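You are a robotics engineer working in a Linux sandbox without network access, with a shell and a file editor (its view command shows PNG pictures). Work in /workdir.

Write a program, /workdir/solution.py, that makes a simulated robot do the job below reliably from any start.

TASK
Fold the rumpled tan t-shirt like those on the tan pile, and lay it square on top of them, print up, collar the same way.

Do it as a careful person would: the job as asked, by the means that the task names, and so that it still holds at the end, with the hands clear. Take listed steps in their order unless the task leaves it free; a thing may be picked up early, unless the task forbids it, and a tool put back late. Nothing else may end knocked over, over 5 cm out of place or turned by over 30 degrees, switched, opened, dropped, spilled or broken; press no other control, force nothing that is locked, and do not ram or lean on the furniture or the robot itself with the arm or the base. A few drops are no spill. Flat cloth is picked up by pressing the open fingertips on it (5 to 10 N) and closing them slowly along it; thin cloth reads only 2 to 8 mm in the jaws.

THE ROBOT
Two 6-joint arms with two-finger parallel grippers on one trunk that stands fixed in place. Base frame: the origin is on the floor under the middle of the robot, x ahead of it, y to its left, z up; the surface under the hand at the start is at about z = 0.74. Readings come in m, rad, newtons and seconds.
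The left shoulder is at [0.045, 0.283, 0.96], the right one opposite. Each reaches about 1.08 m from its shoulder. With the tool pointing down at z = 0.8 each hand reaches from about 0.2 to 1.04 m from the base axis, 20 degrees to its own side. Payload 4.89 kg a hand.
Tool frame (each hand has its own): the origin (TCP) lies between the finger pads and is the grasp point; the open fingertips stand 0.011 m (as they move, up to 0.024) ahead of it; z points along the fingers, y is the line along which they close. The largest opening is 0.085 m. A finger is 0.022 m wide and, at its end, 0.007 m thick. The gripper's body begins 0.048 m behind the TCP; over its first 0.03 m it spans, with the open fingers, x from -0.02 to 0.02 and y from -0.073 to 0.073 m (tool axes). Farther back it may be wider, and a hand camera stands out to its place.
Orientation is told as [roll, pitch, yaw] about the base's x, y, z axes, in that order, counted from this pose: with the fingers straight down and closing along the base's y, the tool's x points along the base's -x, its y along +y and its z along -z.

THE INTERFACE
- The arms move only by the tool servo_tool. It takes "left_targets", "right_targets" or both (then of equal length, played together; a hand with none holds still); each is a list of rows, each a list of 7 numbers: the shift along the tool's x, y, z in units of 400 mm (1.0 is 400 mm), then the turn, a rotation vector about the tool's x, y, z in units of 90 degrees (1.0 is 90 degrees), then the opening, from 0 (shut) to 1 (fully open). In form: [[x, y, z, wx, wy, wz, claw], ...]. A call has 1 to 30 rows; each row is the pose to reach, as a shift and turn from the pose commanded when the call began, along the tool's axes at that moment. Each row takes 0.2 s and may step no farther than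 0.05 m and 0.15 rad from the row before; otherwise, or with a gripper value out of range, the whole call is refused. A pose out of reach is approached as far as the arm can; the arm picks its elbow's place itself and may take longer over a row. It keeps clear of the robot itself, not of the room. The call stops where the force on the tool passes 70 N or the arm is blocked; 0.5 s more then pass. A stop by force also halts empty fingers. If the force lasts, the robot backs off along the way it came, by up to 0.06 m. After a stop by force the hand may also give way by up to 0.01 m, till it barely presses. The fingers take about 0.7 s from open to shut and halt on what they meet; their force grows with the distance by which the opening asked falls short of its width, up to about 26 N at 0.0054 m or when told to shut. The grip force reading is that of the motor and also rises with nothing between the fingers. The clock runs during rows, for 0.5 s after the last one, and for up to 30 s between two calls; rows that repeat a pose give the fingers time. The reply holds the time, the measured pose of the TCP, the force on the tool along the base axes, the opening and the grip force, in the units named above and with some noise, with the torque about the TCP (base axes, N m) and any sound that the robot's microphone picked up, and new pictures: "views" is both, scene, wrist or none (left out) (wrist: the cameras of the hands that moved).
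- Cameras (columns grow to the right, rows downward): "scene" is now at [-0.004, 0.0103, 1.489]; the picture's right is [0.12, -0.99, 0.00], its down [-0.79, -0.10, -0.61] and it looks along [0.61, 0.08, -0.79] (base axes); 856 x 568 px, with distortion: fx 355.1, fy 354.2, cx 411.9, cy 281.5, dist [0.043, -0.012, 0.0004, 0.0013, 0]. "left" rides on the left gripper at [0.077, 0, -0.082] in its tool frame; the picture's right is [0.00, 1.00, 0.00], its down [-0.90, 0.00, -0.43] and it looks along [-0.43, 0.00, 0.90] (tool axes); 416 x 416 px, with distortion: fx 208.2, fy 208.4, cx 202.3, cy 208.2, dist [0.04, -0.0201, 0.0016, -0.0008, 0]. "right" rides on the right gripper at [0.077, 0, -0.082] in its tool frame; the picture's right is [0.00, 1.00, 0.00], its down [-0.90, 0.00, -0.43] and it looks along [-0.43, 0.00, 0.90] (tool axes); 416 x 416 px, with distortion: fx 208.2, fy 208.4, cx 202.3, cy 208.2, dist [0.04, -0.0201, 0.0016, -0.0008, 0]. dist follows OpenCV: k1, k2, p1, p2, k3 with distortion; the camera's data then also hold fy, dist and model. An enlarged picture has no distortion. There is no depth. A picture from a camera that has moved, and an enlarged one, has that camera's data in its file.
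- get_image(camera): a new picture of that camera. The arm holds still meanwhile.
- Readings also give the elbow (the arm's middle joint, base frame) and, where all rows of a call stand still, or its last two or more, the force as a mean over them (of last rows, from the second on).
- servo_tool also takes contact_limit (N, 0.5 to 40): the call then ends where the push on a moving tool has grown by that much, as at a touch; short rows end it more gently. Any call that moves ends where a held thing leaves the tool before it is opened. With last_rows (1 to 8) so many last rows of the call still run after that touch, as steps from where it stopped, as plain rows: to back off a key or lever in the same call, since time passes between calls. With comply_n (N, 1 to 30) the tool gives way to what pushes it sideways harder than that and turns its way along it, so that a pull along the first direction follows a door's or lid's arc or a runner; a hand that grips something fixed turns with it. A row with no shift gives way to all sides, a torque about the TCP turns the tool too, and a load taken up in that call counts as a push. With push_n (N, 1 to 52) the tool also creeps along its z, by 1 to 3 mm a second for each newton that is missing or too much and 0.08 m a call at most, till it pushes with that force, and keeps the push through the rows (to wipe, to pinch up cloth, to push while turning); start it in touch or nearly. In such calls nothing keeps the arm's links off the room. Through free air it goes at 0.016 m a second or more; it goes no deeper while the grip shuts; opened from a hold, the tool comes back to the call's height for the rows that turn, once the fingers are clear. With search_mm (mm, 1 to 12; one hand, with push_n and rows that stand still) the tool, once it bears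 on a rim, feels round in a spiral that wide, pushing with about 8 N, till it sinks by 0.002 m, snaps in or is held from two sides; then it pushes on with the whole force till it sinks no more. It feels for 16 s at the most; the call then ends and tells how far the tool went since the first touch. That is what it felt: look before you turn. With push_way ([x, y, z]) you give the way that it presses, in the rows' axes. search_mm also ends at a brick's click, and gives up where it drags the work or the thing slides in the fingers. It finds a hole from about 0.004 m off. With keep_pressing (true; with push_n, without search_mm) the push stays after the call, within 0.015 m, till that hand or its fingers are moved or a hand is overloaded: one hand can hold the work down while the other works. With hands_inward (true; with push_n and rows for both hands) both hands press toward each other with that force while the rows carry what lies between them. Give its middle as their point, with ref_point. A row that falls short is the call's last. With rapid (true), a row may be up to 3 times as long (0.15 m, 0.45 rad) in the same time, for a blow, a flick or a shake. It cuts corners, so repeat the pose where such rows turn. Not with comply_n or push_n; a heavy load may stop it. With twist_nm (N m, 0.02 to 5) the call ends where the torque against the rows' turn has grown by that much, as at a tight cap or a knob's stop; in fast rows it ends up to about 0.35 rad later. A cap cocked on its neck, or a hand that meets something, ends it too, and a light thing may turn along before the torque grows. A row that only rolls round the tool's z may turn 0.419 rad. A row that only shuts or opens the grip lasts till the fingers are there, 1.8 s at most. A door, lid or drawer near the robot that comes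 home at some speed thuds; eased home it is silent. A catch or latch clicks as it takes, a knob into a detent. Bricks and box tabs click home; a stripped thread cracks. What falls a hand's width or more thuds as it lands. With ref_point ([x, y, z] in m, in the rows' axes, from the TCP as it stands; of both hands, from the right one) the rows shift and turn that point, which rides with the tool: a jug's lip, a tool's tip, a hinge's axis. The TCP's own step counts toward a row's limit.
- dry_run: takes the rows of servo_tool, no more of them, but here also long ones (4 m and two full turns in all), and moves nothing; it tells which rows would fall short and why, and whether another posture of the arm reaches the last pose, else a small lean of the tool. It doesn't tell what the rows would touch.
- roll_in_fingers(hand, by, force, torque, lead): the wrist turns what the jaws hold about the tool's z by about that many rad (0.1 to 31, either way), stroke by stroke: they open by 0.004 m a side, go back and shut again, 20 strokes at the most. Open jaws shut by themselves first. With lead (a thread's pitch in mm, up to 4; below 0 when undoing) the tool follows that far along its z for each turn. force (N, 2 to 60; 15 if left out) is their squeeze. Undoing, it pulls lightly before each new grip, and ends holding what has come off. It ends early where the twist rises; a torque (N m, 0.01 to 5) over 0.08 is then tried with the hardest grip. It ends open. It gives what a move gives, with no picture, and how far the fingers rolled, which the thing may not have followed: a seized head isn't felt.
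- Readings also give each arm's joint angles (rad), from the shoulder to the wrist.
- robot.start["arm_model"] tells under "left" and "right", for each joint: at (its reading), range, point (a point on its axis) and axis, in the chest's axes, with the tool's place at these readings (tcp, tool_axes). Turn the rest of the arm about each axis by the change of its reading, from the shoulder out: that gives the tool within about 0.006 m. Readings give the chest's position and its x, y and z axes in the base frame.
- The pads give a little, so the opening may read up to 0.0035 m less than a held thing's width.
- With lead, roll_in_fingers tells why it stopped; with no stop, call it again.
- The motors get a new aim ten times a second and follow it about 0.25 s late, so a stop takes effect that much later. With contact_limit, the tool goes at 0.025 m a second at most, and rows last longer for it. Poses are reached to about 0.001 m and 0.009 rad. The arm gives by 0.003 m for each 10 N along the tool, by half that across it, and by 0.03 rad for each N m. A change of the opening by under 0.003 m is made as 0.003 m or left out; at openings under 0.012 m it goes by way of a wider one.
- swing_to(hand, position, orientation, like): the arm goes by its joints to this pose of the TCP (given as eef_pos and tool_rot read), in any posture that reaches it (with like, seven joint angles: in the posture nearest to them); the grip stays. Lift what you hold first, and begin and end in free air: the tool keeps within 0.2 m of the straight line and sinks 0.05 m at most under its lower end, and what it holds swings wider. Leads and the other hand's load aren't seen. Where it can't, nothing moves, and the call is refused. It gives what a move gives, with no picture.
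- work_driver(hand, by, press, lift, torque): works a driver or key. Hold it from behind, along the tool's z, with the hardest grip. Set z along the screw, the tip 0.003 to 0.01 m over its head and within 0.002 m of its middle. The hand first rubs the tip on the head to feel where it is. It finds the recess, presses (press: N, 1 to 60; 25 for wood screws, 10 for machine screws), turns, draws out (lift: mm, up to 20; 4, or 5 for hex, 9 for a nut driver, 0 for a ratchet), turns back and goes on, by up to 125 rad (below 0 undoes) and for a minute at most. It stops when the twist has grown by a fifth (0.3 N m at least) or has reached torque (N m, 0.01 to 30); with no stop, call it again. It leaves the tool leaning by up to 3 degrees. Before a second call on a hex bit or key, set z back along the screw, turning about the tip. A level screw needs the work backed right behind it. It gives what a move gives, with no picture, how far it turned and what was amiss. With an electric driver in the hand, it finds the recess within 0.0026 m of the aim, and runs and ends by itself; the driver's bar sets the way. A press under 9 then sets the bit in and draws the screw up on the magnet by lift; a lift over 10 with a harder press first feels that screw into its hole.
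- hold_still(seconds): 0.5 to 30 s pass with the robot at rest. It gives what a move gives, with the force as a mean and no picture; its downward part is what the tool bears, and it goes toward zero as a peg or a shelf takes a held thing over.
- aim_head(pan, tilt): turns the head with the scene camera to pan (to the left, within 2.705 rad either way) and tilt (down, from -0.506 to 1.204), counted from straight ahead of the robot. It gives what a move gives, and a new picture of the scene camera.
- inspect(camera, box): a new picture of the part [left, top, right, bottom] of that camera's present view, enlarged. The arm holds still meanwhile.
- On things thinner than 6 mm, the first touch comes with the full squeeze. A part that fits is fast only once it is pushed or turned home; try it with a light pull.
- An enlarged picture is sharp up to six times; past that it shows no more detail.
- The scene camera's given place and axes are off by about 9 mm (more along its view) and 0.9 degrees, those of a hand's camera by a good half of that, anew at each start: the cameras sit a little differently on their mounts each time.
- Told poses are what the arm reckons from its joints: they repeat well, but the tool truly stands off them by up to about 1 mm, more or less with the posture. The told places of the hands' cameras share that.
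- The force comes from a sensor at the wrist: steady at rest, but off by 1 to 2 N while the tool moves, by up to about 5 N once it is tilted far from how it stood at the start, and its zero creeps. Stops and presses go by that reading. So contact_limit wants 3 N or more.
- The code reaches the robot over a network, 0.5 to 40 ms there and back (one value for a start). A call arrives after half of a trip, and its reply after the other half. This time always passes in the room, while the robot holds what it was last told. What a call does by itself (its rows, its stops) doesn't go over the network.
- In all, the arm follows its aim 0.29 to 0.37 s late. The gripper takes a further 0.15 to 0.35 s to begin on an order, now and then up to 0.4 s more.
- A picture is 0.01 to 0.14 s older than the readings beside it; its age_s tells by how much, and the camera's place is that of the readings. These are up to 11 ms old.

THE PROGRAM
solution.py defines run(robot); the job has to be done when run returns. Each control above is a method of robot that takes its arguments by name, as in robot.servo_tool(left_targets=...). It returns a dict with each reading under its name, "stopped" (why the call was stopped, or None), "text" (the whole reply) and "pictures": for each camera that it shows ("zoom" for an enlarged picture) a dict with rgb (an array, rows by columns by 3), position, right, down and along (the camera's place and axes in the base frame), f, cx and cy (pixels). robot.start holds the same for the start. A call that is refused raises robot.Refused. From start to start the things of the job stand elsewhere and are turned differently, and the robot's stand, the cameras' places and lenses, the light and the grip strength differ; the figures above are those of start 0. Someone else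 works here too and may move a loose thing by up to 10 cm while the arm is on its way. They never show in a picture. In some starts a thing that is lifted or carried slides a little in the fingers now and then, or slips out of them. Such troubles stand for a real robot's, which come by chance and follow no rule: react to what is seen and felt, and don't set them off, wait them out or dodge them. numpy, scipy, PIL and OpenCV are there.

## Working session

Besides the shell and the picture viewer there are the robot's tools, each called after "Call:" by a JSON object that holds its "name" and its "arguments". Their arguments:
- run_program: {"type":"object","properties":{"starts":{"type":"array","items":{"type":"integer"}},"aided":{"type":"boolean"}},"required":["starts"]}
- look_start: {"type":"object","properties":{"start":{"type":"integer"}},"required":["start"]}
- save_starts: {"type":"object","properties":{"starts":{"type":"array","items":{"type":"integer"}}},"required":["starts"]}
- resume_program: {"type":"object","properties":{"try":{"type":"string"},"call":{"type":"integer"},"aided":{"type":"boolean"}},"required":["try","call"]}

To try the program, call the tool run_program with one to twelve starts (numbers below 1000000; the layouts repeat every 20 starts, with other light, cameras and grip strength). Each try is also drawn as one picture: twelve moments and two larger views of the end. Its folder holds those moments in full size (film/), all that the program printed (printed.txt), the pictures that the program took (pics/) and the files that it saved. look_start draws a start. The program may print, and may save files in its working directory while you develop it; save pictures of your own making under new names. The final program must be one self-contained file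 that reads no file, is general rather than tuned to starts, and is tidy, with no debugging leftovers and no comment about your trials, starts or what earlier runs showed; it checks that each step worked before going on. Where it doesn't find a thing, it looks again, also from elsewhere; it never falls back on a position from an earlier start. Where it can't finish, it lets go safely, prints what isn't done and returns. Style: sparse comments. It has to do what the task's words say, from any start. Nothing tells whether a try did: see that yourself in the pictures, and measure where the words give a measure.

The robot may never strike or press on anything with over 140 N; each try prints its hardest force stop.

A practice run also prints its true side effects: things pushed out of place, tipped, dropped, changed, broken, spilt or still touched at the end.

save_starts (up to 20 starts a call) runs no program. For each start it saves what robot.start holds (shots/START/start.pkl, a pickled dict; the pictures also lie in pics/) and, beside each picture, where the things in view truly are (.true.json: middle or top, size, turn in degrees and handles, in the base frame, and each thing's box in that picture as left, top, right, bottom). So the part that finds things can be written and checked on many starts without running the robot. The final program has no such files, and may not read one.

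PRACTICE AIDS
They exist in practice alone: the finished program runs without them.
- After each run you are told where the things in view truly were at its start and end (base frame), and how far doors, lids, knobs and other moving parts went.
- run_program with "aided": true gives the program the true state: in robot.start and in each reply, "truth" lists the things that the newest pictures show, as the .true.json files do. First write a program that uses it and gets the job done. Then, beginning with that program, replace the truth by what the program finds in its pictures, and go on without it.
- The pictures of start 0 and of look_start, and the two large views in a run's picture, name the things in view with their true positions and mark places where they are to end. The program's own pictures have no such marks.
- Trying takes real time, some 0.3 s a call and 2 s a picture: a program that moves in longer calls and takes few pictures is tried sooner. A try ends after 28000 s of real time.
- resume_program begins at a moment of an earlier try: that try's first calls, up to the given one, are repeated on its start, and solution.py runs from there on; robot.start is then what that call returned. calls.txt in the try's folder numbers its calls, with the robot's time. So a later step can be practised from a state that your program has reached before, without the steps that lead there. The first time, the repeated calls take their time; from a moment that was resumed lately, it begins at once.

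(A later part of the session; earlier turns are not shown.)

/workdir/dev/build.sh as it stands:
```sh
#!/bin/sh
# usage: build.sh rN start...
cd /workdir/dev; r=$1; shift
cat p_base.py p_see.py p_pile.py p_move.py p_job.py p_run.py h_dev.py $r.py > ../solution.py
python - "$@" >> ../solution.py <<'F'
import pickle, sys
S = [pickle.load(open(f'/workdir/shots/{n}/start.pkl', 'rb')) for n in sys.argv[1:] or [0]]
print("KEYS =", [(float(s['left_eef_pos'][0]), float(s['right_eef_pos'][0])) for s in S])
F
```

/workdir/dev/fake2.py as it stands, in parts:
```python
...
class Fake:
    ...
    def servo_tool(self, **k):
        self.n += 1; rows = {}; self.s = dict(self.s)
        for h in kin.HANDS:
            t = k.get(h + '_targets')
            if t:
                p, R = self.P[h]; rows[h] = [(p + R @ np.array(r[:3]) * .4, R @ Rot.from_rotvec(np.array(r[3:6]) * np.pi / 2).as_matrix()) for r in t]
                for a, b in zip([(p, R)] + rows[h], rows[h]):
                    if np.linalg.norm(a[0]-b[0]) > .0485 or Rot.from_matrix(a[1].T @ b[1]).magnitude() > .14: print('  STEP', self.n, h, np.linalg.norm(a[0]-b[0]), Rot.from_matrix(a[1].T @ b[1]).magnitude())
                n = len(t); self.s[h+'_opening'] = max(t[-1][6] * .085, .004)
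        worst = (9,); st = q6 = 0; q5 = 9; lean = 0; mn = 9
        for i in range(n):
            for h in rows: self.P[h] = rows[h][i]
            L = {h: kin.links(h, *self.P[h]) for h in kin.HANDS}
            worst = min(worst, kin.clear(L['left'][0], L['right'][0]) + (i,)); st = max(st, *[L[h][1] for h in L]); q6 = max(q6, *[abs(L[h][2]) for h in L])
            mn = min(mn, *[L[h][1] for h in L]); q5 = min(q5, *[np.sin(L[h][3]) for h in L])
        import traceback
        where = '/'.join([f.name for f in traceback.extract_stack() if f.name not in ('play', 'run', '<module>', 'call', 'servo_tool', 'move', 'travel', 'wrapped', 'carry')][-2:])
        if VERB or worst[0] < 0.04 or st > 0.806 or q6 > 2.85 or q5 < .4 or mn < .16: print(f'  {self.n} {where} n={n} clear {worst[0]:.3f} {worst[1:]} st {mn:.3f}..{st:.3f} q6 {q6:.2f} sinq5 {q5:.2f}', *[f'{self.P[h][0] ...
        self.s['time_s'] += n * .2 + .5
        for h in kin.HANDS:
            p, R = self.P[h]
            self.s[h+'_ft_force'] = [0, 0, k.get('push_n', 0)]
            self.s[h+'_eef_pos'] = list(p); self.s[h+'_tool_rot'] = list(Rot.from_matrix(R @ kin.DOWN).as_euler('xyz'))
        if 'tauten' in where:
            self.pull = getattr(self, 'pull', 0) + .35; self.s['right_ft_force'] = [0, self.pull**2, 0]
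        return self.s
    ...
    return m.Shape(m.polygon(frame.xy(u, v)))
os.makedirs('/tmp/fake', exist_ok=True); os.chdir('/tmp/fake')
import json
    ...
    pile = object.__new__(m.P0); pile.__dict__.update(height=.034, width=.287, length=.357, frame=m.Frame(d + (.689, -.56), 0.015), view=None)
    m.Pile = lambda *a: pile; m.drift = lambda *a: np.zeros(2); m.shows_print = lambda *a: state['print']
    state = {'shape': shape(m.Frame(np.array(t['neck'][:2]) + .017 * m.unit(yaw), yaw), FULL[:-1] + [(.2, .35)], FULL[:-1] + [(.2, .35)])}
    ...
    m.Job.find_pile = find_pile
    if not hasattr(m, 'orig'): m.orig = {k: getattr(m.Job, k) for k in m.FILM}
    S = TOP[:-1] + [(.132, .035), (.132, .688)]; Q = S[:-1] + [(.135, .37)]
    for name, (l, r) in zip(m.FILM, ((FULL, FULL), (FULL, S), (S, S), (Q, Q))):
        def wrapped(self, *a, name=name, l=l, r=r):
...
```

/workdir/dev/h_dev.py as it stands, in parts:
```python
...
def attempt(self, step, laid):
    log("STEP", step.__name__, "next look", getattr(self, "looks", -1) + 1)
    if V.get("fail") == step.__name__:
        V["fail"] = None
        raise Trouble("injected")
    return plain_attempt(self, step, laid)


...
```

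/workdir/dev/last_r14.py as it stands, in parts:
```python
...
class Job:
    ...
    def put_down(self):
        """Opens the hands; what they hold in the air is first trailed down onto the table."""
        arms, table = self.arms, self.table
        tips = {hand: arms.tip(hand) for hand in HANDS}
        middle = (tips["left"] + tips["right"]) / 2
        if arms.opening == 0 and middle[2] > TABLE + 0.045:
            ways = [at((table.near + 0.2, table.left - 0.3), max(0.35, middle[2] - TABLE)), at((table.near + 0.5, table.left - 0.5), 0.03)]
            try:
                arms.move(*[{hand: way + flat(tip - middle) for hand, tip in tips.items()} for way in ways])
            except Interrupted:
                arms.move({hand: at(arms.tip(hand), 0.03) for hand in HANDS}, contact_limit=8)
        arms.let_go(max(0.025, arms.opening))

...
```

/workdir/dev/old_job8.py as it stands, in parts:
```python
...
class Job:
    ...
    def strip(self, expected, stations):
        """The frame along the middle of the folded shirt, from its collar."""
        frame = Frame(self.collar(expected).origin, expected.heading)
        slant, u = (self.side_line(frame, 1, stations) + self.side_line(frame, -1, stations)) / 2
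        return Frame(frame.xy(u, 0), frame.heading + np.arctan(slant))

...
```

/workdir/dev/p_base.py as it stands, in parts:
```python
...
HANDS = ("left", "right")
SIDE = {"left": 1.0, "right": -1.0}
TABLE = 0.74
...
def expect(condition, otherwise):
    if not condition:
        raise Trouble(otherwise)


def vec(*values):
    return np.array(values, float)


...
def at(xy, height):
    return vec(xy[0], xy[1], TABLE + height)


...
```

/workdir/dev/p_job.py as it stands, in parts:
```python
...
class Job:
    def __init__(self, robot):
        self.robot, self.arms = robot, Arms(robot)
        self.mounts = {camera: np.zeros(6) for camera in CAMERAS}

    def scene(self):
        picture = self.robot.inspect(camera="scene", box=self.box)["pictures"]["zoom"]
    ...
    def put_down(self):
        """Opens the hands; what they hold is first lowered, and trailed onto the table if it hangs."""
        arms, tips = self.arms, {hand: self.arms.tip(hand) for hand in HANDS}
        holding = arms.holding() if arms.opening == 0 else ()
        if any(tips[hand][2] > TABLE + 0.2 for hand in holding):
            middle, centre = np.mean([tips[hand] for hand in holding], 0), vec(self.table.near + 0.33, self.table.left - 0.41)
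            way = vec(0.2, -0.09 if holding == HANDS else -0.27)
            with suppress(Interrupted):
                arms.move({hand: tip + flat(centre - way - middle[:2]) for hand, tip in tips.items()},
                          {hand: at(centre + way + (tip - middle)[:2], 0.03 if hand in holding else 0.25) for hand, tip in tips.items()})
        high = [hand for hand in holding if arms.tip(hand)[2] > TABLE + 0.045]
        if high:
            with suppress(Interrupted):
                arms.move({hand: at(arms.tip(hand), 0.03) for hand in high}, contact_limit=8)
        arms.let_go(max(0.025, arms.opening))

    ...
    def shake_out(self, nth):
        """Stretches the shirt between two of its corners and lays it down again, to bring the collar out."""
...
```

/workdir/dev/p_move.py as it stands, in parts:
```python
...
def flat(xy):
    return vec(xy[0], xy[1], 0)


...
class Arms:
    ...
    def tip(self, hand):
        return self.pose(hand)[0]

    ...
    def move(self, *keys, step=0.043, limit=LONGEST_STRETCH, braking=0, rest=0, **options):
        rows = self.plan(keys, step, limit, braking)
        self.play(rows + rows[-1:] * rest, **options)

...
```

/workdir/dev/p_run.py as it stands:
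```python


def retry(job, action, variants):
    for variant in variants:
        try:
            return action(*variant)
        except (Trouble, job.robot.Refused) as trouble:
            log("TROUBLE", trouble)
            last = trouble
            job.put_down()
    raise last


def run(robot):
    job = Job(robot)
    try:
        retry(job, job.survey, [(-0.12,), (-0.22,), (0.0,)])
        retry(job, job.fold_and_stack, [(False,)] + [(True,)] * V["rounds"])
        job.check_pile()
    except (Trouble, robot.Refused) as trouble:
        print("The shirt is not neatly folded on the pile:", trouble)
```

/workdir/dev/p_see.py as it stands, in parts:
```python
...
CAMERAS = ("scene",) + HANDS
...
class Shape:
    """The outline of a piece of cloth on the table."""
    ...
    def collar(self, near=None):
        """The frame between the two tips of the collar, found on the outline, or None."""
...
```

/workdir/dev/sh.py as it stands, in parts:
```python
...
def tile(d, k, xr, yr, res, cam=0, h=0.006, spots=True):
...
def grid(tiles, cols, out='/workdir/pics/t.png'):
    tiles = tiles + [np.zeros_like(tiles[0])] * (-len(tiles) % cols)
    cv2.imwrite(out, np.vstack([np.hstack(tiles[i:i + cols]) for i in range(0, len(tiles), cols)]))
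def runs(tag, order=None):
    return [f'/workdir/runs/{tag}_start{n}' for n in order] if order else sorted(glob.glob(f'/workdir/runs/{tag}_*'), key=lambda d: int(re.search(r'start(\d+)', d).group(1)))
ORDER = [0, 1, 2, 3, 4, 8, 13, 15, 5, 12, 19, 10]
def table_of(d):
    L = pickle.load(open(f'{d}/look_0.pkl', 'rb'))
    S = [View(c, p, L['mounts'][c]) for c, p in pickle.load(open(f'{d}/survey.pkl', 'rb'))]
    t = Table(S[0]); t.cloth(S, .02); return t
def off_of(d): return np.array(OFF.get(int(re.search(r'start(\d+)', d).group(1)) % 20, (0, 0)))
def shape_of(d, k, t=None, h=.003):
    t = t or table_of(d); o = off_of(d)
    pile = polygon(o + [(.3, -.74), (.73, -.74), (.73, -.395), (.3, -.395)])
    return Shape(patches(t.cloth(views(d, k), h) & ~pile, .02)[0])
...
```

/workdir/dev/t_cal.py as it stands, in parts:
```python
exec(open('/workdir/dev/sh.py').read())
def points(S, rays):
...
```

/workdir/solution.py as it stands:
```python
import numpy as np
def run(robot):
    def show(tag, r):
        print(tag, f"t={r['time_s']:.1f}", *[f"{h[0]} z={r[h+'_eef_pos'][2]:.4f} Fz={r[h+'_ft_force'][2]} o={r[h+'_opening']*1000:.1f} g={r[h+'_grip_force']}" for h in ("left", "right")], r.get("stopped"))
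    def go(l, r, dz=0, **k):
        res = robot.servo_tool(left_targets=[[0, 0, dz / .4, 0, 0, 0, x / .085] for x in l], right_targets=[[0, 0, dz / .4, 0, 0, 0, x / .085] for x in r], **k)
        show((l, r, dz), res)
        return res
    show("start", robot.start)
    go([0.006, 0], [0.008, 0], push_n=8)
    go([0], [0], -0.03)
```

```bash
cd /workdir && tail -3 runs/019_start122/log.txt | cut -c1-100; cat >> dev/h_dev.py <<'E'
plain_shake = Job.shake_out


def shake(self, nth):
    self.shakes = getattr(self, "shakes", 0) + 1
    expect(self.shakes <= 5, "enough shaken")
    return plain_shake(self, nth)


Job.shake_out = shake
E
cat > dev/r15.py <<'E'


OPTIONS = dict(rounds=2, pull=(1.0, 1.0, 1.4, 1.4, 1.0, 1.4, 1, 1, 1, 1, 1, 1),
               fail=(None,) * 8 + (["spread", 2, "right"], ["spread", 2, "left"], ["lay_crosswise", 2, "left"], ["lay_crosswise", 2, "right"]))
E
sed -i "s/            self.s\[h+'_ft_force'\] = \[0, 0, k.get('push_n', 0)\]/            self.s[h+'_ft_force'] = [0, 0, k.get('push_n', 0)]; self.s[h+'_grip_force'] = 20 if self.n % 3 else 5/; s/for k in m.FILM}/for k in STEPS}/; s/zip(m.FILM, /zip(STEPS, /; s/^VERB = /STEPS = ('spread', 'turn_over', 'fold_side', 'fold_in_half', 'stack')\nVERB = /; s/    m.Pile = lambda \*a: pile;/    pile.chest = lambda f, g: np.random.rand(50 + int(g * 999), 50).astype('f4'); m.Pile = lambda *a: pile;/" dev/fake2.py
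dev/build.sh r15 0 && python dev/fake2.py 0 5 7 11 12 2>&1 | cut -c1-200
```

```text
TROUBLE the collar is hidden
197 let_go/grip/stay t=422.0 real=3530 | l [0.842, -0.018, 0.879] F=[-1.0, 0.6, -0.1] o=24.8 g=0.1 |
198 put_down/let_go/move t=423.4 real=3532 | l [0.829, -0.012, 0.966] F=[-1.6, 0.4, 0.7] o=24.8 g=0.
REACH [np.float64(0.185), np.float64(0.792)] [np.float64(0.0), np.float64(0.27)]
REACH [np.float64(0.214), np.float64(0.794)] [np.float64(0.0), np.float64(0.08)]
MISSED the far corner is out of reach
REACH [np.float64(0.308), np.float64(0.786)] [np.float64(0.0), np.float64(0.0)]
REACH [np.float64(0.209), np.float64(0.794)] [np.float64(0.0), np.float64(0.06)]
MISSED the far corner is out of reach
REACH [np.float64(0.256), np.float64(0.794)] [np.float64(0.0), np.float64(0.37)]
start 0 [0 0]
  53 stack/take_all_layers n=5 clear 0.029 (6, 6, 4) st 0.221..0.766 q6 2.12 sinq5 0.95 [0.44 0.22 0.85] 8 [0.59 0.21 0.85] 18
The shirt is not neatly folded on the pile: the shirt is not on the pile
  time 158 calls 63
start 5 [ 0.05 -0.05]
  53 stack/take_all_layers n=5 clear 0.022 (6, 6, 4) st 0.248..0.768 q6 2.10 sinq5 0.99 [0.44 0.17 0.85] 8 [0.59 0.17 0.85] 9
  54 attempt/stack n=30 clear 0.036 (6, 6, 0) st 0.346..0.800 q6 2.26 sinq5 0.67 [ 0.35 -0.51  1.12] 53 [ 0.34 -0.72  1.12] 0
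  56 attempt/stack n=16 clear 0.115 (4, 0, 0) st 0.448..0.810 q6 2.52 sinq5 0.69 [ 0.62 -0.49  0.81] 61 [ 0.63 -0.71  0.82] 40
  57 grip/stay n=1 clear 0.169 (6, 6, 0) st 0.494..0.810 q6 2.52 sinq5 0.77 [ 0.62 -0.49  0.81] 61 [ 0.63 -0.71  0.82] 40
The shirt is not neatly folded on the pile: the shirt is not on the pile
  time 163 calls 66
start 7 [0.1 0. ]
  62 stack/take_all_layers n=5 clear 0.022 (6, 6, 4) st 0.338..0.764 q6 2.00 sinq5 1.00 [0.49 0.09 0.85] 8 [0.64 0.09 0.85] 8
  63 attempt/stack n=30 clear 0.035 (4, 4, 0) st 0.436..0.799 q6 2.37 sinq5 0.68 [ 0.4  -0.46  1.12] 50 [ 0.39 -0.67  1.12] 0
  64 attempt/stack n=16 clear 0.121 (6, 6, 1) st 0.454..0.808 q6 2.57 sinq5 0.69 [ 0.68 -0.45  0.81] 61 [ 0.69 -0.67  0.82] 40
  65 grip/stay n=1 clear 0.168 (6, 6, 0) st 0.515..0.808 q6 2.57 sinq5 0.77 [ 0.68 -0.45  0.81] 61 [ 0.69 -0.67  0.82] 40
The shirt is not neatly folded on the pile: the shirt is not on the pile
  time 178 calls 71
start 11 [ 0.   -0.05]
  53 stack/take_all_layers n=5 clear 0.022 (6, 6, 4) st 0.242..0.768 q6 2.10 sinq5 0.99 [0.44 0.17 0.85] 8 [0.59 0.17 0.85] 8
  54 attempt/stack n=30 clear 0.035 (6, 6, 0) st 0.341..0.798 q6 2.25 sinq5 0.70 [ 0.3  -0.51  1.12] 50 [ 0.29 -0.72  1.12] 0
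The shirt is not neatly folded on the pile: the shirt is not on the pile
  time 159 calls 63
start 12 [0.1 0.1]
  11 attempt/spread n=25 clear 0.025 (1, 6, 21) st 0.546..0.797 q6 2.73 sinq5 0.84 [0.63 0.5  1.46] 34 [0.36 0.33 1.48] 59
  12 attempt/spread n=24 clear 0.029 (1, 6, 2) st 0.527..0.796 q6 2.70 sinq5 0.85 [ 0.93 -0.06  0.78] 24 [ 0.68 -0.23  0.78] 11
  45 attempt/fold_in_half n=25 clear 0.037 (4, 5, 14) st 0.333..0.796 q6 1.90 sinq5 0.99 [0.68 0.45 0.78] 14 [0.46 0.45 0.78] 14
  63 stack/take_all_layers n=5 clear 0.033 (6, 6, 4) st 0.289..0.767 q6 2.04 sinq5 0.92 [0.49 0.19 0.85] 8 [0.64 0.18 0.85] 24
The shirt is not neatly folded on the pile: the shirt is not on the pile
  time 183 calls 72
```

Call:
{"name": "save_starts", "arguments": {"starts": [145,149,165,169,147]}}

```text
shots/145: start.pkl, pics/000_scene.true.json, pics/000_right.true.json, pics/000_left.true.json
shots/149: start.pkl, pics/000_scene.true.json, pics/000_right.true.json, pics/000_left.true.json
shots/165: start.pkl, pics/000_scene.true.json, pics/000_right.true.json, pics/000_left.true.json
shots/169: start.pkl, pics/000_scene.true.json, pics/000_right.true.json, pics/000_left.true.json
shots/147: start.pkl, pics/000_scene.true.json, pics/000_right.true.json, pics/000_left.true.json
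```

```bash
cd /workdir && cat > dev/fake3.py <<'E'
src=open('/workdir/dev/fake2.py').read(); exec(src[:src.index('TOP = ')])
os.makedirs('/tmp/fake', exist_ok=True); os.chdir('/tmp/fake')
g={}; exec(open('/workdir/dev/sh.py').read(),g)
d='/workdir/runs/019_start122'; t=g['table_of'](d); m.drift=lambda *a: np.zeros(2)
for k in (1,2,3,5,6,8):
    f=Fake(0); j=m.Job(f); j.table=t; j.box=0; j.views=[0]; j.looks=0; j.shirt=m.Shape(g['shape_of'](d,k,t).mask); print('look',k)
    try: j.shake_out(k)
    except m.Trouble as e: print(e)
for fail in (["spread", 2, "right"], ["spread", 2, "left"], ["lay_crosswise", 2, "left"], ["lay_crosswise", 2, "right"]):
    f=Fake(0); j=m.Job(f); j.table=t; j.box=0; j.views=[0]; j.looks=0; m.V['fail']=list(fail); print(fail)
    j.shirt=m.Shape(g['shape_of']('/workdir/runs/019_start120',int(fail[0]!='spread'),t).mask); c=j.shirt.collar()
    try: (j.spread if fail[0]=='spread' else j.turn_over)(c,c)
    except m.Trouble as e:
        print(e); j.arms.holding=lambda: tuple(h for h in m.HANDS if h!=fail[2]); j.put_down()
E
python dev/fake3.py 2>&1 | cut -c1-200
```

```text
look 1
look 2
look 3
look 5
look 6
look 8
['spread', 2, 'right']
injected drop
  8 put_down n=26 clear 0.065 (1, 6, 0) st 0.304..0.779 q6 3.02 sinq5 0.76 [ 0.8  -0.24  0.79] 29 [ 0.52 -0.4   1.01] 42
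['spread', 2, 'left']
injected drop
  8 put_down n=27 clear 0.073 (1, 6, 0) st 0.466..0.856 q6 2.79 sinq5 0.85 [ 1.06 -0.09  1.  ] 70 [ 0.79 -0.26  0.79] 42
  9 grip/stay n=1 clear 0.255 (7, 7, 0) st 0.515..0.856 q6 1.78 sinq5 0.87 [ 1.06 -0.09  1.  ] 70 [ 0.79 -0.26  0.79] 42
  10 put_down/let_go n=4 clear 0.258 (7, 7, 0) st 0.497..0.850 q6 1.78 sinq5 0.86 [ 1.04 -0.07  1.07] 73 [ 0.78 -0.27  0.87] 42
['lay_crosswise', 2, 'left']
injected drop
  9 put_down n=30 clear 0.063 (1, 7, 17) st 0.509..0.794 q6 2.93 sinq5 0.89 [0.63 0.55 1.12] 28 [ 0.63 -0.03  0.99] 26
['lay_crosswise', 2, 'right']
injected drop
```

```bash
cd /workdir && python - <<'E'
J='dev/p_job.py'; s=open(J).read()
a,b=s.index('        arms, tips = self.arms, {hand: self.arms.tip(hand) for hand in HANDS}\n        holding'),s.index('        high = [hand')
s=s[:a]+'''        arms, table = self.arms, self.table
        holding = arms.holding() if arms.opening == 0 else ()
        if any(arms.tip(hand)[2] > TABLE + 0.2 for hand in holding):
            middle = np.mean([arms.tip(hand)[:2] for hand in holding], 0)
            to_centre, way = vec(table.near + 0.33, table.left - 0.41) - middle, vec(0.2, -0.09 if holding == HANDS else -0.27)
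            with suppress(Interrupted):
                arms.move({hand: at((0.5, 0.62 * SIDE[hand]), 0.4) for hand in HANDS if hand not in holding},
                          {hand: arms.tip(hand) + flat(to_centre - way) for hand in holding},
                          {hand: at(arms.tip(hand) + flat(to_centre + way), 0.03) for hand in holding})
'''+s[b:]
s=s.replace("self.mounts = {camera: np.zeros(6) for camera in CAMERAS}\n","self.mounts = {camera: np.zeros(6) for camera in CAMERAS}\n        self.table = self.pile = None\n")
open(J,'w').write(s)
E
dev/build.sh r15 0 && python dev/fake3.py 2>&1 | cut -c1-200 | tail -14
```

```text
look 1
look 2
look 3
look 5
look 6
look 8
['spread', 2, 'right']
injected drop
['spread', 2, 'left']
injected drop
['lay_crosswise', 2, 'left']
injected drop
['lay_crosswise', 2, 'right']
injected drop
```

```bash
cd /workdir && dev/build.sh r15 145 149 165 169 147 139 122 126 124 128 133 135
```

```text
(no output)
```

Call:
{"name": "run_program", "arguments": {"starts": [145,149,165,169,147,139,122,126,124,128,133,135]}}

```text
start 145: the program ran to its end; ended at 228 s after 85 calls; force stops 0; side effects: none; picture: runs/023_start145/film.png
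truly, at the start (base frame, m): tan t-shirt middle [0.582, -0.064, 0.751], its own corners (two of the hem, then the upper outer ends) [[0.659, -0.091, 0.764], [0.417, 0.006, 0.763], [0.697, -0.348, 0.741], [0.471, 0.219, 0.741]], the middle of its top edge [0.774, 0.026, 0.742], 46% lying open; folded tan t-shirt middle [0.566, -0.612, 0.769], turned -89.0 degrees; folded tan t-shirt middle [0.572, -0.608, 0.749], turned -91.0 degrees
truly, at the end (base frame, m): tan t-shirt middle [0.534, -0.611, 0.794], its own corners (two of the hem, then the upper outer ends) [[0.669, -0.578, 0.796], [0.658, -0.628, 0.788], [0.493, -0.659, 0.793], [0.528, -0.58, 0.786]], the middle of its top edge [0.721, -0.604, 0.781], 28% lying open; folded tan t-shirt middle [0.567, -0.612, 0.769], turned -89.0 degrees; folded tan t-shirt middle [0.572, -0.608, 0.749], turned -91.0 degrees; stew carton middle [0.674, 0.609, 0.809], turned -91.0 degrees; heater sleeve middle [0.674, 0.656, 0.806], turned -91.0 degrees

start 149: the program ran to its end; ended at 215 s after 85 calls; force stops 0; side effects: none; picture: runs/023_start149/film.png
truly, at the start (base frame, m): tan t-shirt middle [0.613, -0.06, 0.751], its own corners (two of the hem, then the upper outer ends) [[0.68, -0.107, 0.764], [0.475, 0.054, 0.764], [0.645, -0.365, 0.741], [0.586, 0.243, 0.741]], the middle of its top edge [0.823, -0.026, 0.742], 46% lying open; folded tan t-shirt middle [0.566, -0.612, 0.769], turned -89.0 degrees; folded tan t-shirt middle [0.572, -0.608, 0.749], turned -91.0 degrees
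truly, at the end (base frame, m): tan t-shirt middle [0.532, -0.608, 0.792], its own corners (two of the hem, then the upper outer ends) [[0.679, -0.566, 0.782], [0.661, -0.643, 0.793], [0.497, -0.648, 0.784], [0.565, -0.627, 0.786]], the middle of its top edge [0.719, -0.611, 0.781], 29% lying open; folded tan t-shirt middle [0.567, -0.612, 0.769], turned -89.0 degrees; folded tan t-shirt middle [0.572, -0.608, 0.749], turned -91.0 degrees

start 165: the program ran to its end; ended at 222 s after 86 calls; force stops 0; side effects: none; picture: runs/023_start165/film.png
truly, at the start (base frame, m): tan t-shirt middle [0.582, -0.064, 0.751], its own corners (two of the hem, then the upper outer ends) [[0.659, -0.091, 0.764], [0.417, 0.006, 0.763], [0.697, -0.348, 0.741], [0.471, 0.219, 0.741]], the middle of its top edge [0.774, 0.026, 0.742], 46% lying open; folded tan t-shirt middle [0.566, -0.612, 0.769], turned -89.0 degrees; folded tan t-shirt middle [0.572, -0.608, 0.749], turned -91.0 degrees
truly, at the end (base frame, m): tan t-shirt middle [0.533, -0.608, 0.793], its own corners (two of the hem, then the upper outer ends) [[0.669, -0.567, 0.781], [0.661, -0.644, 0.789], [0.499, -0.658, 0.789], [0.518, -0.565, 0.788]], the middle of its top edge [0.717, -0.612, 0.781], 28% lying open; folded tan t-shirt middle [0.567, -0.612, 0.769], turned -89.0 degrees; folded tan t-shirt middle [0.572, -0.608, 0.749], turned -91.0 degrees; stew carton middle [0.674, 0.609, 0.809], turned -91.0 degrees; heater sleeve middle [0.674, 0.656, 0.806], turned -91.0 degrees

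start 169: the program ran to its end; ended at 218 s after 85 calls; force stops 0; side effects: none; picture: runs/023_start169/film.png
truly, at the start (base frame, m): tan t-shirt middle [0.613, -0.06, 0.751], its own corners (two of the hem, then the upper outer ends) [[0.68, -0.107, 0.764], [0.475, 0.054, 0.764], [0.645, -0.365, 0.741], [0.586, 0.243, 0.741]], the middle of its top edge [0.823, -0.026, 0.742], 46% lying open; folded tan t-shirt middle [0.566, -0.612, 0.769], turned -89.0 degrees; folded tan t-shirt middle [0.572, -0.608, 0.749], turned -91.0 degrees; stew carton middle [0.674, 0.609, 0.809], turned -91.0 degrees
truly, at the end (base frame, m): tan t-shirt middle [0.538, -0.609, 0.793], its own corners (two of the hem, then the upper outer ends) [[0.681, -0.571, 0.782], [0.658, -0.652, 0.791], [0.502, -0.664, 0.797], [0.546, -0.591, 0.79]], the middle of its top edge [0.727, -0.598, 0.781], 30% lying open; folded tan t-shirt middle [0.567, -0.612, 0.769], turned -89.0 degrees; folded tan t-shirt middle [0.572, -0.608, 0.749], turned -91.0 degrees

start 147: the program ran to its end; ended at 221 s after 90 calls; force stops 0; side effects: none; picture: runs/023_start147/film.png
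truly, at the start (base frame, m): tan t-shirt middle [0.661, 0.042, 0.751], its own corners (two of the hem, then the upper outer ends) [[0.722, -0.012, 0.764], [0.535, 0.17, 0.764], [0.66, -0.265, 0.741], [0.665, 0.346, 0.741]], the middle of its top edge [0.873, 0.053, 0.742], 46% lying open; folded tan t-shirt middle [0.616, -0.562, 0.769], turned -89.0 degrees; folded tan t-shirt middle [0.622, -0.558, 0.749], turned -91.0 degrees
truly, at the end (base frame, m): tan t-shirt middle [0.588, -0.565, 0.794], its own corners (two of the hem, then the upper outer ends) [[0.732, -0.544, 0.786], [0.721, -0.62, 0.795], [0.562, -0.593, 0.784], [0.605, -0.575, 0.786]], the middle of its top edge [0.773, -0.557, 0.781], 28% lying open; folded tan t-shirt middle [0.617, -0.562, 0.769], turned -89.0 degrees; folded tan t-shirt middle [0.622, -0.558, 0.749], turned -91.0 degrees

start 139: the program ran to its end; ended at 254 s after 97 calls; force stops 0; side effects: none; picture: runs/023_start139/film.png
truly, at the start (base frame, m): tan t-shirt middle [0.669, 0.007, 0.751], its own corners (two of the hem, then the upper outer ends) [[0.736, -0.039, 0.764], [0.53, 0.121, 0.763], [0.702, -0.297, 0.741], [0.64, 0.31, 0.741]], the middle of its top edge [0.879, 0.042, 0.742], 46% lying open; stew carton middle [0.724, 0.659, 0.809], turned -91.0 degrees; folded tan t-shirt middle [0.616, -0.563, 0.769], turned -89.0 degrees
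truly, at the end (base frame, m): tan t-shirt middle [0.588, -0.568, 0.794], its own corners (two of the hem, then the upper outer ends) [[0.729, -0.548, 0.788], [0.71, -0.584, 0.797], [0.577, -0.621, 0.8], [0.581, -0.553, 0.784]], the middle of its top edge [0.769, -0.563, 0.781], 28% lying open; folded tan t-shirt middle [0.616, -0.563, 0.769], turned -89.0 degrees; folded tan t-shirt middle [0.622, -0.558, 0.749], turned -91.0 degrees

start 122: the program ran to its end; ended at 226 s after 85 calls; force stops 0; side effects: none; picture: runs/023_start122/film.png
truly, at the start (base frame, m): tan t-shirt middle [0.482, 0.018, 0.751], its own corners (two of the hem, then the upper outer ends) [[0.555, -0.017, 0.764], [0.324, 0.106, 0.764], [0.567, -0.276, 0.741], [0.4, 0.311, 0.741]], the middle of its top edge [0.682, 0.088, 0.742], 46% lying open; stew carton middle [0.624, 0.659, 0.809], turned -91.0 degrees; heater sleeve middle [0.624, 0.706, 0.806], turned -91.0 degrees
truly, at the end (base frame, m): tan t-shirt middle [0.491, -0.567, 0.792], its own corners (two of the hem, then the upper outer ends) [[0.636, -0.543, 0.783], [0.624, -0.61, 0.789], [0.46, -0.577, 0.785], [0.565, -0.612, 0.805]], the middle of its top edge [0.666, -0.556, 0.781], 27% lying open; folded tan t-shirt middle [0.517, -0.562, 0.769], turned -89.0 degrees; folded tan t-shirt middle [0.522, -0.558, 0.749], turned -91.0 degrees; stew carton middle [0.624, 0.659, 0.809], turned -91.0 degrees

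start 126: the program ran to its end; ended at 214 s after 82 calls; force stops 0; side effects: none; picture: runs/023_start126/film.png
truly, at the start (base frame, m): tan t-shirt middle [0.545, -0.041, 0.751], its own corners (two of the hem, then the upper outer ends) [[0.621, -0.069, 0.764], [0.381, 0.031, 0.763], [0.657, -0.326, 0.741], [0.437, 0.243, 0.741]], the middle of its top edge [0.738, 0.047, 0.742], 46% lying open
truly, at the end (base frame, m): tan t-shirt middle [0.541, -0.567, 0.793], its own corners (two of the hem, then the upper outer ends) [[0.686, -0.533, 0.786], [0.665, -0.603, 0.789], [0.501, -0.613, 0.788], [0.585, -0.6, 0.806]], the middle of its top edge [0.724, -0.556, 0.781], 27% lying open; folded tan t-shirt middle [0.566, -0.563, 0.769], turned -89.0 degrees; folded tan t-shirt middle [0.572, -0.558, 0.749], turned -91.0 degrees; stew carton middle [0.674, 0.659, 0.809], turned -91.0 degrees

start 124: the program ran to its end; ended at 221 s after 95 calls; force stops 0; side effects: none; picture: runs/023_start124/film.png
truly, at the start (base frame, m): tan t-shirt middle [0.53, -0.01, 0.751], its own corners (two of the hem, then the upper outer ends) [[0.602, -0.046, 0.764], [0.375, 0.082, 0.763], [0.607, -0.306, 0.741], [0.456, 0.285, 0.741]], the middle of its top edge [0.732, 0.056, 0.742], 46% lying open; folded tan t-shirt middle [0.516, -0.563, 0.769], turned -89.0 degrees; folded tan t-shirt middle [0.522, -0.558, 0.749], turned -91.0 degrees
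truly, at the end (base frame, m): tan t-shirt middle [0.503, -0.082, 0.753], its own corners (two of the hem, then the upper outer ends) [[0.669, 0.151, 0.742], [0.546, 0.212, 0.744], [0.378, -0.039, 0.75], [0.689, -0.234, 0.742]], the middle of its top edge [0.467, -0.259, 0.742], 54% lying open
The shirt is not neatly folded on the pile: the first side is not folded straight

start 128: the program ran to its end; ended at 316 s after 138 calls; force stops 0; side effects: none; picture: runs/023_start128/film.png
truly, at the start (base frame, m): tan t-shirt middle [0.534, 0.013, 0.751], its own corners (two of the hem, then the upper outer ends) [[0.609, -0.017, 0.764], [0.373, 0.092, 0.763], [0.636, -0.277, 0.741], [0.437, 0.301, 0.741]], the middle of its top edge [0.73, 0.094, 0.742], 46% lying open; folded tan t-shirt middle [0.516, -0.563, 0.769], turned -89.0 degrees; folded tan t-shirt middle [0.522, -0.558, 0.749], turned -91.0 degrees
truly, at the end (base frame, m): tan t-shirt middle [0.565, -0.05, 0.753], its own corners (two of the hem, then the upper outer ends) [[0.318, 0.182, 0.752], [0.479, 0.289, 0.742], [0.668, -0.085, 0.741], [0.491, -0.17, 0.771]], the middle of its top edge [0.728, -0.31, 0.742], 51% lying open
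The shirt is not neatly folded on the pile: the shirt is not spread out

start 133: the program ran to its end; ended at 324 s after 153 calls; force stops 0; side effects: none; picture: runs/023_start133/film.png
truly, at the start (base frame, m): tan t-shirt middle [0.568, 0.01, 0.751], its own corners (two of the hem, then the upper outer ends) [[0.644, -0.018, 0.764], [0.404, 0.083, 0.763], [0.679, -0.276, 0.741], [0.461, 0.294, 0.741]], the middle of its top edge [0.761, 0.098, 0.742], 46% lying open; folded tan t-shirt middle [0.516, -0.563, 0.769], turned -89.0 degrees; folded tan t-shirt middle [0.522, -0.558, 0.749], turned -91.0 degrees
truly, at the end (base frame, m): tan t-shirt middle [0.601, -0.062, 0.747], its own corners (two of the hem, then the upper outer ends) [[0.434, 0.206, 0.755], [0.728, 0.208, 0.742], [0.691, -0.113, 0.746], [0.335, -0.282, 0.749]], the middle of its top edge [0.699, -0.322, 0.748], 72% lying open
The shirt is not neatly folded on the pile: enough shaken

start 135: the program ran to its end; ended at 340 s after 147 calls; force stops 0; side effects: none; picture: runs/023_start135/film.png
truly, at the start (base frame, m): tan t-shirt middle [0.565, 0.028, 0.751], its own corners (two of the hem, then the upper outer ends) [[0.636, -0.013, 0.764], [0.417, 0.129, 0.763], [0.625, -0.273, 0.741], [0.51, 0.327, 0.741]], the middle of its top edge [0.771, 0.081, 0.742], 46% lying open; folded tan t-shirt middle [0.516, -0.563, 0.769], turned -89.0 degrees; folded tan t-shirt middle [0.522, -0.558, 0.749], turned -91.0 degrees
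truly, at the end (base frame, m): tan t-shirt middle [0.579, -0.162, 0.753], its own corners (two of the hem, then the upper outer ends) [[0.445, 0.112, 0.742], [0.656, 0.07, 0.742], [0.901, -0.22, 0.745], [0.423, -0.382, 0.774]], the middle of its top edge [0.648, -0.334, 0.743], 58% lying open
The shirt is not neatly folded on the pile: the shirt is out of reach
```

```bash
cd /workdir && cat > /tmp/a.py <<'E'
exec(open('/workdir/dev/sh.py').read())
R=runs('023',[145,149,165,169,147,139,122,126])
grid([tile(d,'end',(0.28,0.74),(-0.79,-0.34),0.0012,cam=1,h=.05) for d in R],4)
for d in R:
    print(d[-3:], [l.strip()[:150] for l in open(d+'/log.txt') if l.startswith(('CHECK','TROUBLE','MISSED','SHORT'))])
    L=[l for l in open(d+'/log.txt') if re.match(r'\d+ ',l)]
    og=lambda l: ' '.join(f'{a}/{b}' for a,b in re.findall(r'o=([\d.]+) g=([\d.]+)',l))
    o=''
    for i,l in enumerate(L):
        if 'pinch/grip' in l: o+=' || '+og(l)
        if 'tighten' in l and 'tighten' in L[i-1] and (i-max(j for j in range(i) if 'pinch/grip' in L[j]))%2==0: o+=' > '+og(l)
    print('   ',o)
E
python /tmp/a.py
```

```text
145 ['SHORT [ 0.00846847 -0.01370567]', 'CHECK 0.074 0.2843589782714844 0.34606045484542847 [0.005 0.    0.007 0.012] [ 0.018  0.012 -0.     0.005]', 'CHECK print 0.80040306 [ 4.5 -1.5]']
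     || 4.3/8.4 4.3/9.6 > 3.5/30.9 4.3/9.3 || 2.7/30.8 3.5/30.0 || 2.7/31.2 5.5/6.0 > 2.7/31.0 3.9/29.8 || 3.9/7.2 5.1/31.0 > 3.1/31.1 5.1/31.0 || 10.5/30.9 8.2/16.9
149 ['SHORT [ 0.00747275 -0.01189607]', 'CHECK 0.058 0.3035341203212738 0.3636948764324188 [ 0.004  0.019  0.01  -0.005] [0.004 0.011 0.017 0.009]', 'CHECK print 0.7526494 [1.5 7.5]']
     || 2.7/8.5 5.2/2.8 > 2.7/8.8 3.6/27.0 || 5.2/4.7 3.6/27.2 > 3.6/27.0 3.6/26.9 || 2.4/27.1 4.0/27.6 || 7.2/10.4 3.6/27.1 || 8.4/22.5 8.0/27.2
165 ['SHORT [ 0.01029218 -0.01649653]', 'CHECK 0.072 0.2834627032279968 0.3492782413959503 [0.009 0.007 0.002 0.004] [0.012 0.016 0.01  0.006]', 'CHECK print 0.7632084 [3. 0.]']
     || 5.0/4.4 3.6/28.0 > 3.3/28.1 3.6/27.9 || 3.3/25.3 3.6/27.4 || 2.6/27.2 5.9/3.3 > 2.6/28.3 3.3/27.9 || 5.9/7.9 5.9/4.5 > 3.6/28.2 4.3/24.6 || 7.9/25.7 7.9/25.8
169 ['SHORT [ 0.00524112 -0.00840843]', 'CHECK 0.072 0.29514485597610474 0.35341548919677734 [ 0.008  0.016  0.    -0.008] [ 0.003  0.016  0.013 -0.   ]', 'CHECK print 0.8082465 [ 9.  -1.5]']
     || 5.2/8.8 3.6/13.6 || 4.0/37.1 3.6/35.2 || 2.4/37.0 4.8/5.0 > 2.4/36.5 3.6/36.4 || 4.8/8.2 3.6/37.4 > 3.2/37.0 3.6/36.8 || 7.6/28.3 8.0/27.2
147 ['MISSED the far corner is out of reach', 'SHORT [ 0. -0.]', 'CHECK 0.064 0.2897246181964874 0.35479798913002014 [ 0.003  0.005  0.002 -0.   ] [0.008 0.011 0.007 0.005]', 'CHECK print 0.8027041 [16.5 -1.5]']
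     || 4.0/22.9 4.5/6.2 > 4.0/22.7 3.5/22.2 || 3.5/23.0 4.5/23.0 || 2.9/22.6 3.2/22.5 || 4.5/22.6 4.0/22.8 || 8.0/18.7 12.0/21.3
139 ['MISSED the far corner is out of reach', 'SHORT [ 0.00373704 -0.00536378]', 'CHECK 0.06999999999999999 0.2820351719856262 0.3449975252151489 [-0.    -0.006 -0.004  0.002] [0.015 0.013 0.002 0.003]', 'CHECK print 0.74411076 [ 0.  -1.5]']
     || 2.6/37.8 3.5/38.1 || 3.8/33.5 5.8/4.8 > 3.8/34.0 3.5/33.1 || 3.2/38.0 7.0/4.8 > 3.2/37.4 4.5/12.8 || 5.8/6.8 3.5/37.6 > 3.2/38.3 3.5/38.2 || 9.3/33.1 8.3/33.4
122 ['SHORT [ 0. -0.]', 'CHECK 0.054 0.29251715540885925 0.3605462610721588 [-0.002 -0.003 -0.005 -0.004] [0.01  0.012 0.009 0.007]', 'CHECK print 0.87540686 [ 0.  -1.5]']
     || 5.3/5.1 5.0/3.9 > 3.3/25.0 3.6/24.9 || 5.0/6.9 5.3/6.0 > 3.6/25.3 3.6/24.7 || 2.3/24.8 3.6/24.5 || 3.3/25.4 6.9/6.3 > 3.3/24.9 5.0/23.0 || 7.9/23.0 7.6/20.5
126 ['SHORT [ 0. -0.]', 'CHECK 0.064 0.2849999666213989 0.35099998116493225 [-0.002 -0.004 -0.001  0.   ] [0.008 0.006 0.    0.002]', 'CHECK print 0.8281791 [-6.  -4.5]']
     || 4.1/11.8 4.1/11.0 || 3.3/41.8 3.3/41.8 || 1.9/41.6 6.3/4.6 > 1.9/41.5 3.7/32.2 || 4.1/8.2 4.1/42.1 > 3.0/41.5 4.1/41.7 || 8.1/23.6 7.0/16.4
```

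View /workdir/pics/t.png

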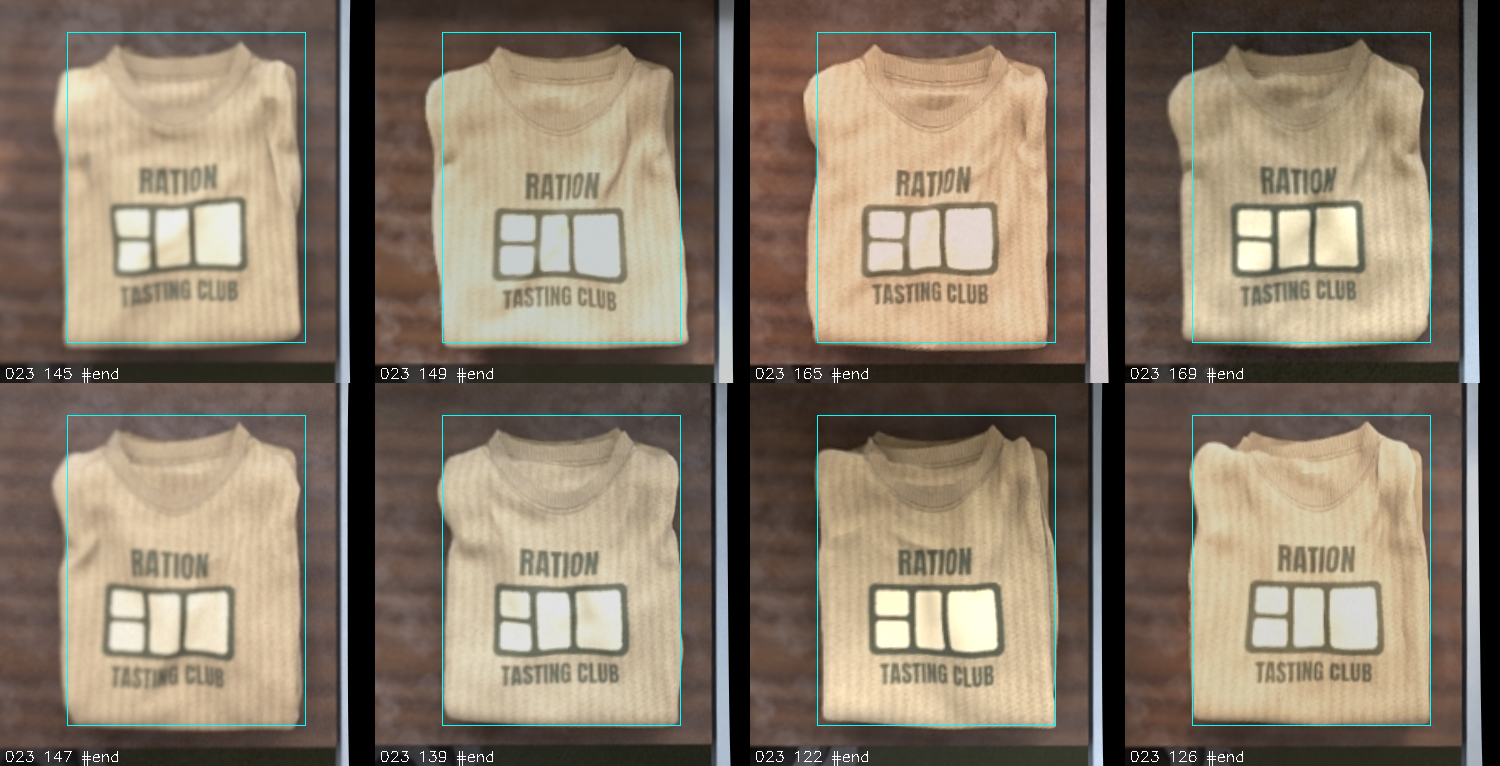

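```bash
cd /workdir && cat > /tmp/a.py <<'E'
exec(open('/workdir/dev/sh.py').read())
R=runs('023',[145,149,165,169,147,139,122,126])
grid([tile(d,4,(0.33,0.71),(-0.08,0.40),0.0013,cam=1,h=.015) for d in R],4)
for d in runs('023',[124,128,133,135]):
    print(d[-3:], [l.strip()[:50].replace('next look','@').replace('STEP ','') for l in open(d+'/log.txt') if l.startswith(('STEP','TROUBLE','MISSED','SPOTS'))])
E
python /tmp/a.py
```

```text
124 ['spread @ 0', 'SPOTS 0 [[0.6035, 0.23, 2.49], [0.711, -0.0764, 1.', 'TROUBLE injected drop', 'turn_back @ 1', 'spread @ 2', 'SPOTS 2 [[0.6652, 0.0588, 2.17], [0.8039, -0.1789,', 'turn_over @ 3', 'TROUBLE the shirt is not spread out', 'turn_back @ 4', 'spread @ 5', 'SPOTS 5 [[0.5966, -0.3053, 1.97], [0.5372, -0.1133', 'turn_over @ 6', 'SPOTS 6 [[0.5158, 0.185, -0.15], [0.8228, -0.2253,', 'fold_side @ 7', 'TROUBLE the first side is not folded straight']
128 ['spread @ 0', 'SPOTS 0 [[0.5896, 0.2562, 2.54], [0.7231, -0.0396,', 'TROUBLE injected drop', 'turn_back @ 1', 'SPOTS 1 [[0.4459, 0.32, -0.41], [0.8047, -0.232, 2', 'MISSED a pinch caught no cloth', 'spread @ 3', 'SPOTS 3 [[0.6964, 0.0258, 1.8], [0.8276, -0.2003, ', 'MISSED a pinch caught no cloth', 'SPOTS 4 [[0.4514, 0.3189, -0.46], [0.8052, -0.2277', 'MISSED the collar is hidden', 'SPOTS 5 [[0.5807, 0.2751, 1.21], [0.7641, -0.1372,', 'MISSED the collar is hidden', 'SPOTS 6 [[0.7935, -0.3033, 0.14], [0.5951, -0.3389', 'TROUBLE an arm fell short of its aim', 'turn_back @ 7', 'spread @ 8', 'SPOTS 8 [[0.8867, -0.0196, 0.71], [0.704, -0.1094,', 'turn_over @ 9', 'TROUBLE the shirt is not spread out']
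133 ['spread @ 0', 'SPOTS 0 [[0.6156, 0.2556, 2.63], [0.7577, -0.037, ', 'turn_over @ 1', 'SPOTS 1 [[0.4584, 0.2831, 0.59], [0.7952, -0.1885,', 'TROUBLE injected drop', 'turn_back @ 2', 'SPOTS 2 [[0.733, 0.1182, 0.82], [0.4665, 0.0589, -', 'MISSED the collar is hidden', 'SPOTS 3 [[0.3902, 0.2319, 2.3], [0.3915, -0.334, 0', 'MISSED the collar is hidden', 'SPOTS 4 [[0.3743, 0.2618, 1.72], [0.8297, 0.0583, ', 'MISSED the collar is hidden', 'SPOTS 5 [[0.7597, -0.266, 2.18], [0.3751, -0.3195,', 'TROUBLE the shirt is out of reach', 'turn_back @ 6', 'SPOTS 6 [[0.3473, 0.2101, 2.26], [0.3744, -0.3186,', 'MISSED the collar is hidden', 'TROUBLE enough shaken']
135 ['spread @ 0', 'SPOTS 0 [[0.6577, 0.2593, 2.43], [0.743, -0.0533, ', 'turn_over @ 1', 'SPOTS 1 [[0.4736, 0.2758, 0.6], [0.8002, -0.1965, ', 'TROUBLE injected drop', 'turn_back @ 2', 'SPOTS 2 [[0.6136, 0.2289, 1.76], [0.8071, -0.2517,', 'MISSED the collar is hidden', 'spread @ 4', 'SPOTS 4 [[0.4019, 0.2327, 0.65], [0.6221, 0.2261, ', 'TROUBLE an arm fell short of its aim', 'turn_back @ 5', 'SPOTS 5 [[0.6105, 0.0412, 1.94], [0.8954, -0.0666,', 'MISSED the collar is hidden', 'SPOTS 6 [[0.3947, -0.0111, -0.75], [0.3747, -0.351', 'MISSED the collar is hidden', 'SPOTS 7 [[0.8074, 0.1117, 0.95], [0.3902, 0.0609, ', 'MISSED the collar is hidden', 'SPOTS 8 [[0.8875, -0.2035, -0.2], [0.4054, -0.3675', 'TROUBLE the shirt is out of reach']
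```

View /workdir/pics/t.png

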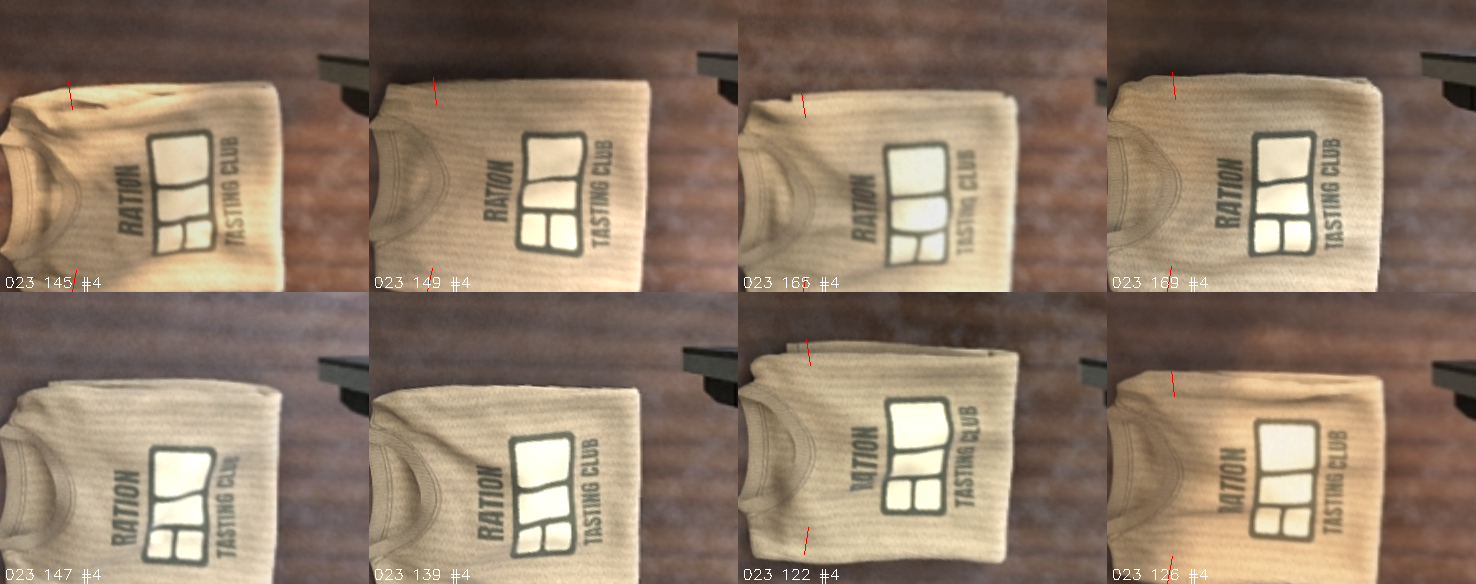

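```bash
cd /workdir && cat > /tmp/a.py <<'E'
exec(open('/workdir/dev/sh.py').read())
R=runs('023',[145,149,165,169,147,139,122,126])
grid([tile(d,4,(0.335-off_of(d)[0]+max(0,off_of(d)[0]-.04),0.70-off_of(d)[0]+max(0,off_of(d)[0]-.04)),(-0.03,0.43),0.0013,cam=1,h=.015) for d in R],4)
T=[]
for d,ks in zip(runs('023',[124,128,133,135]),((1,3,4,6,7),(1,4,5,6,7,9),(2,3,4,5,6,7),(2,3,5,6,7,8))):
    t=[tile(d,k,(0.24,1.0),(-0.48,0.48),0.002,cam=1,h=.01) for k in ks]
    for i,k in enumerate(ks):
        b=tile(d,k,(0.24,1.0),(-0.48,0.48),0.002,cam=2,h=.01); t[i][:,225:]=b[:,225:]
    T+=t+[np.zeros_like(t[0])]*(6-len(t))
grid(T[:12],3,'/workdir/pics/u.png'); grid(T[12:],3,'/workdir/pics/v.png')
E
python /tmp/a.py
```

```text
(no output)
```

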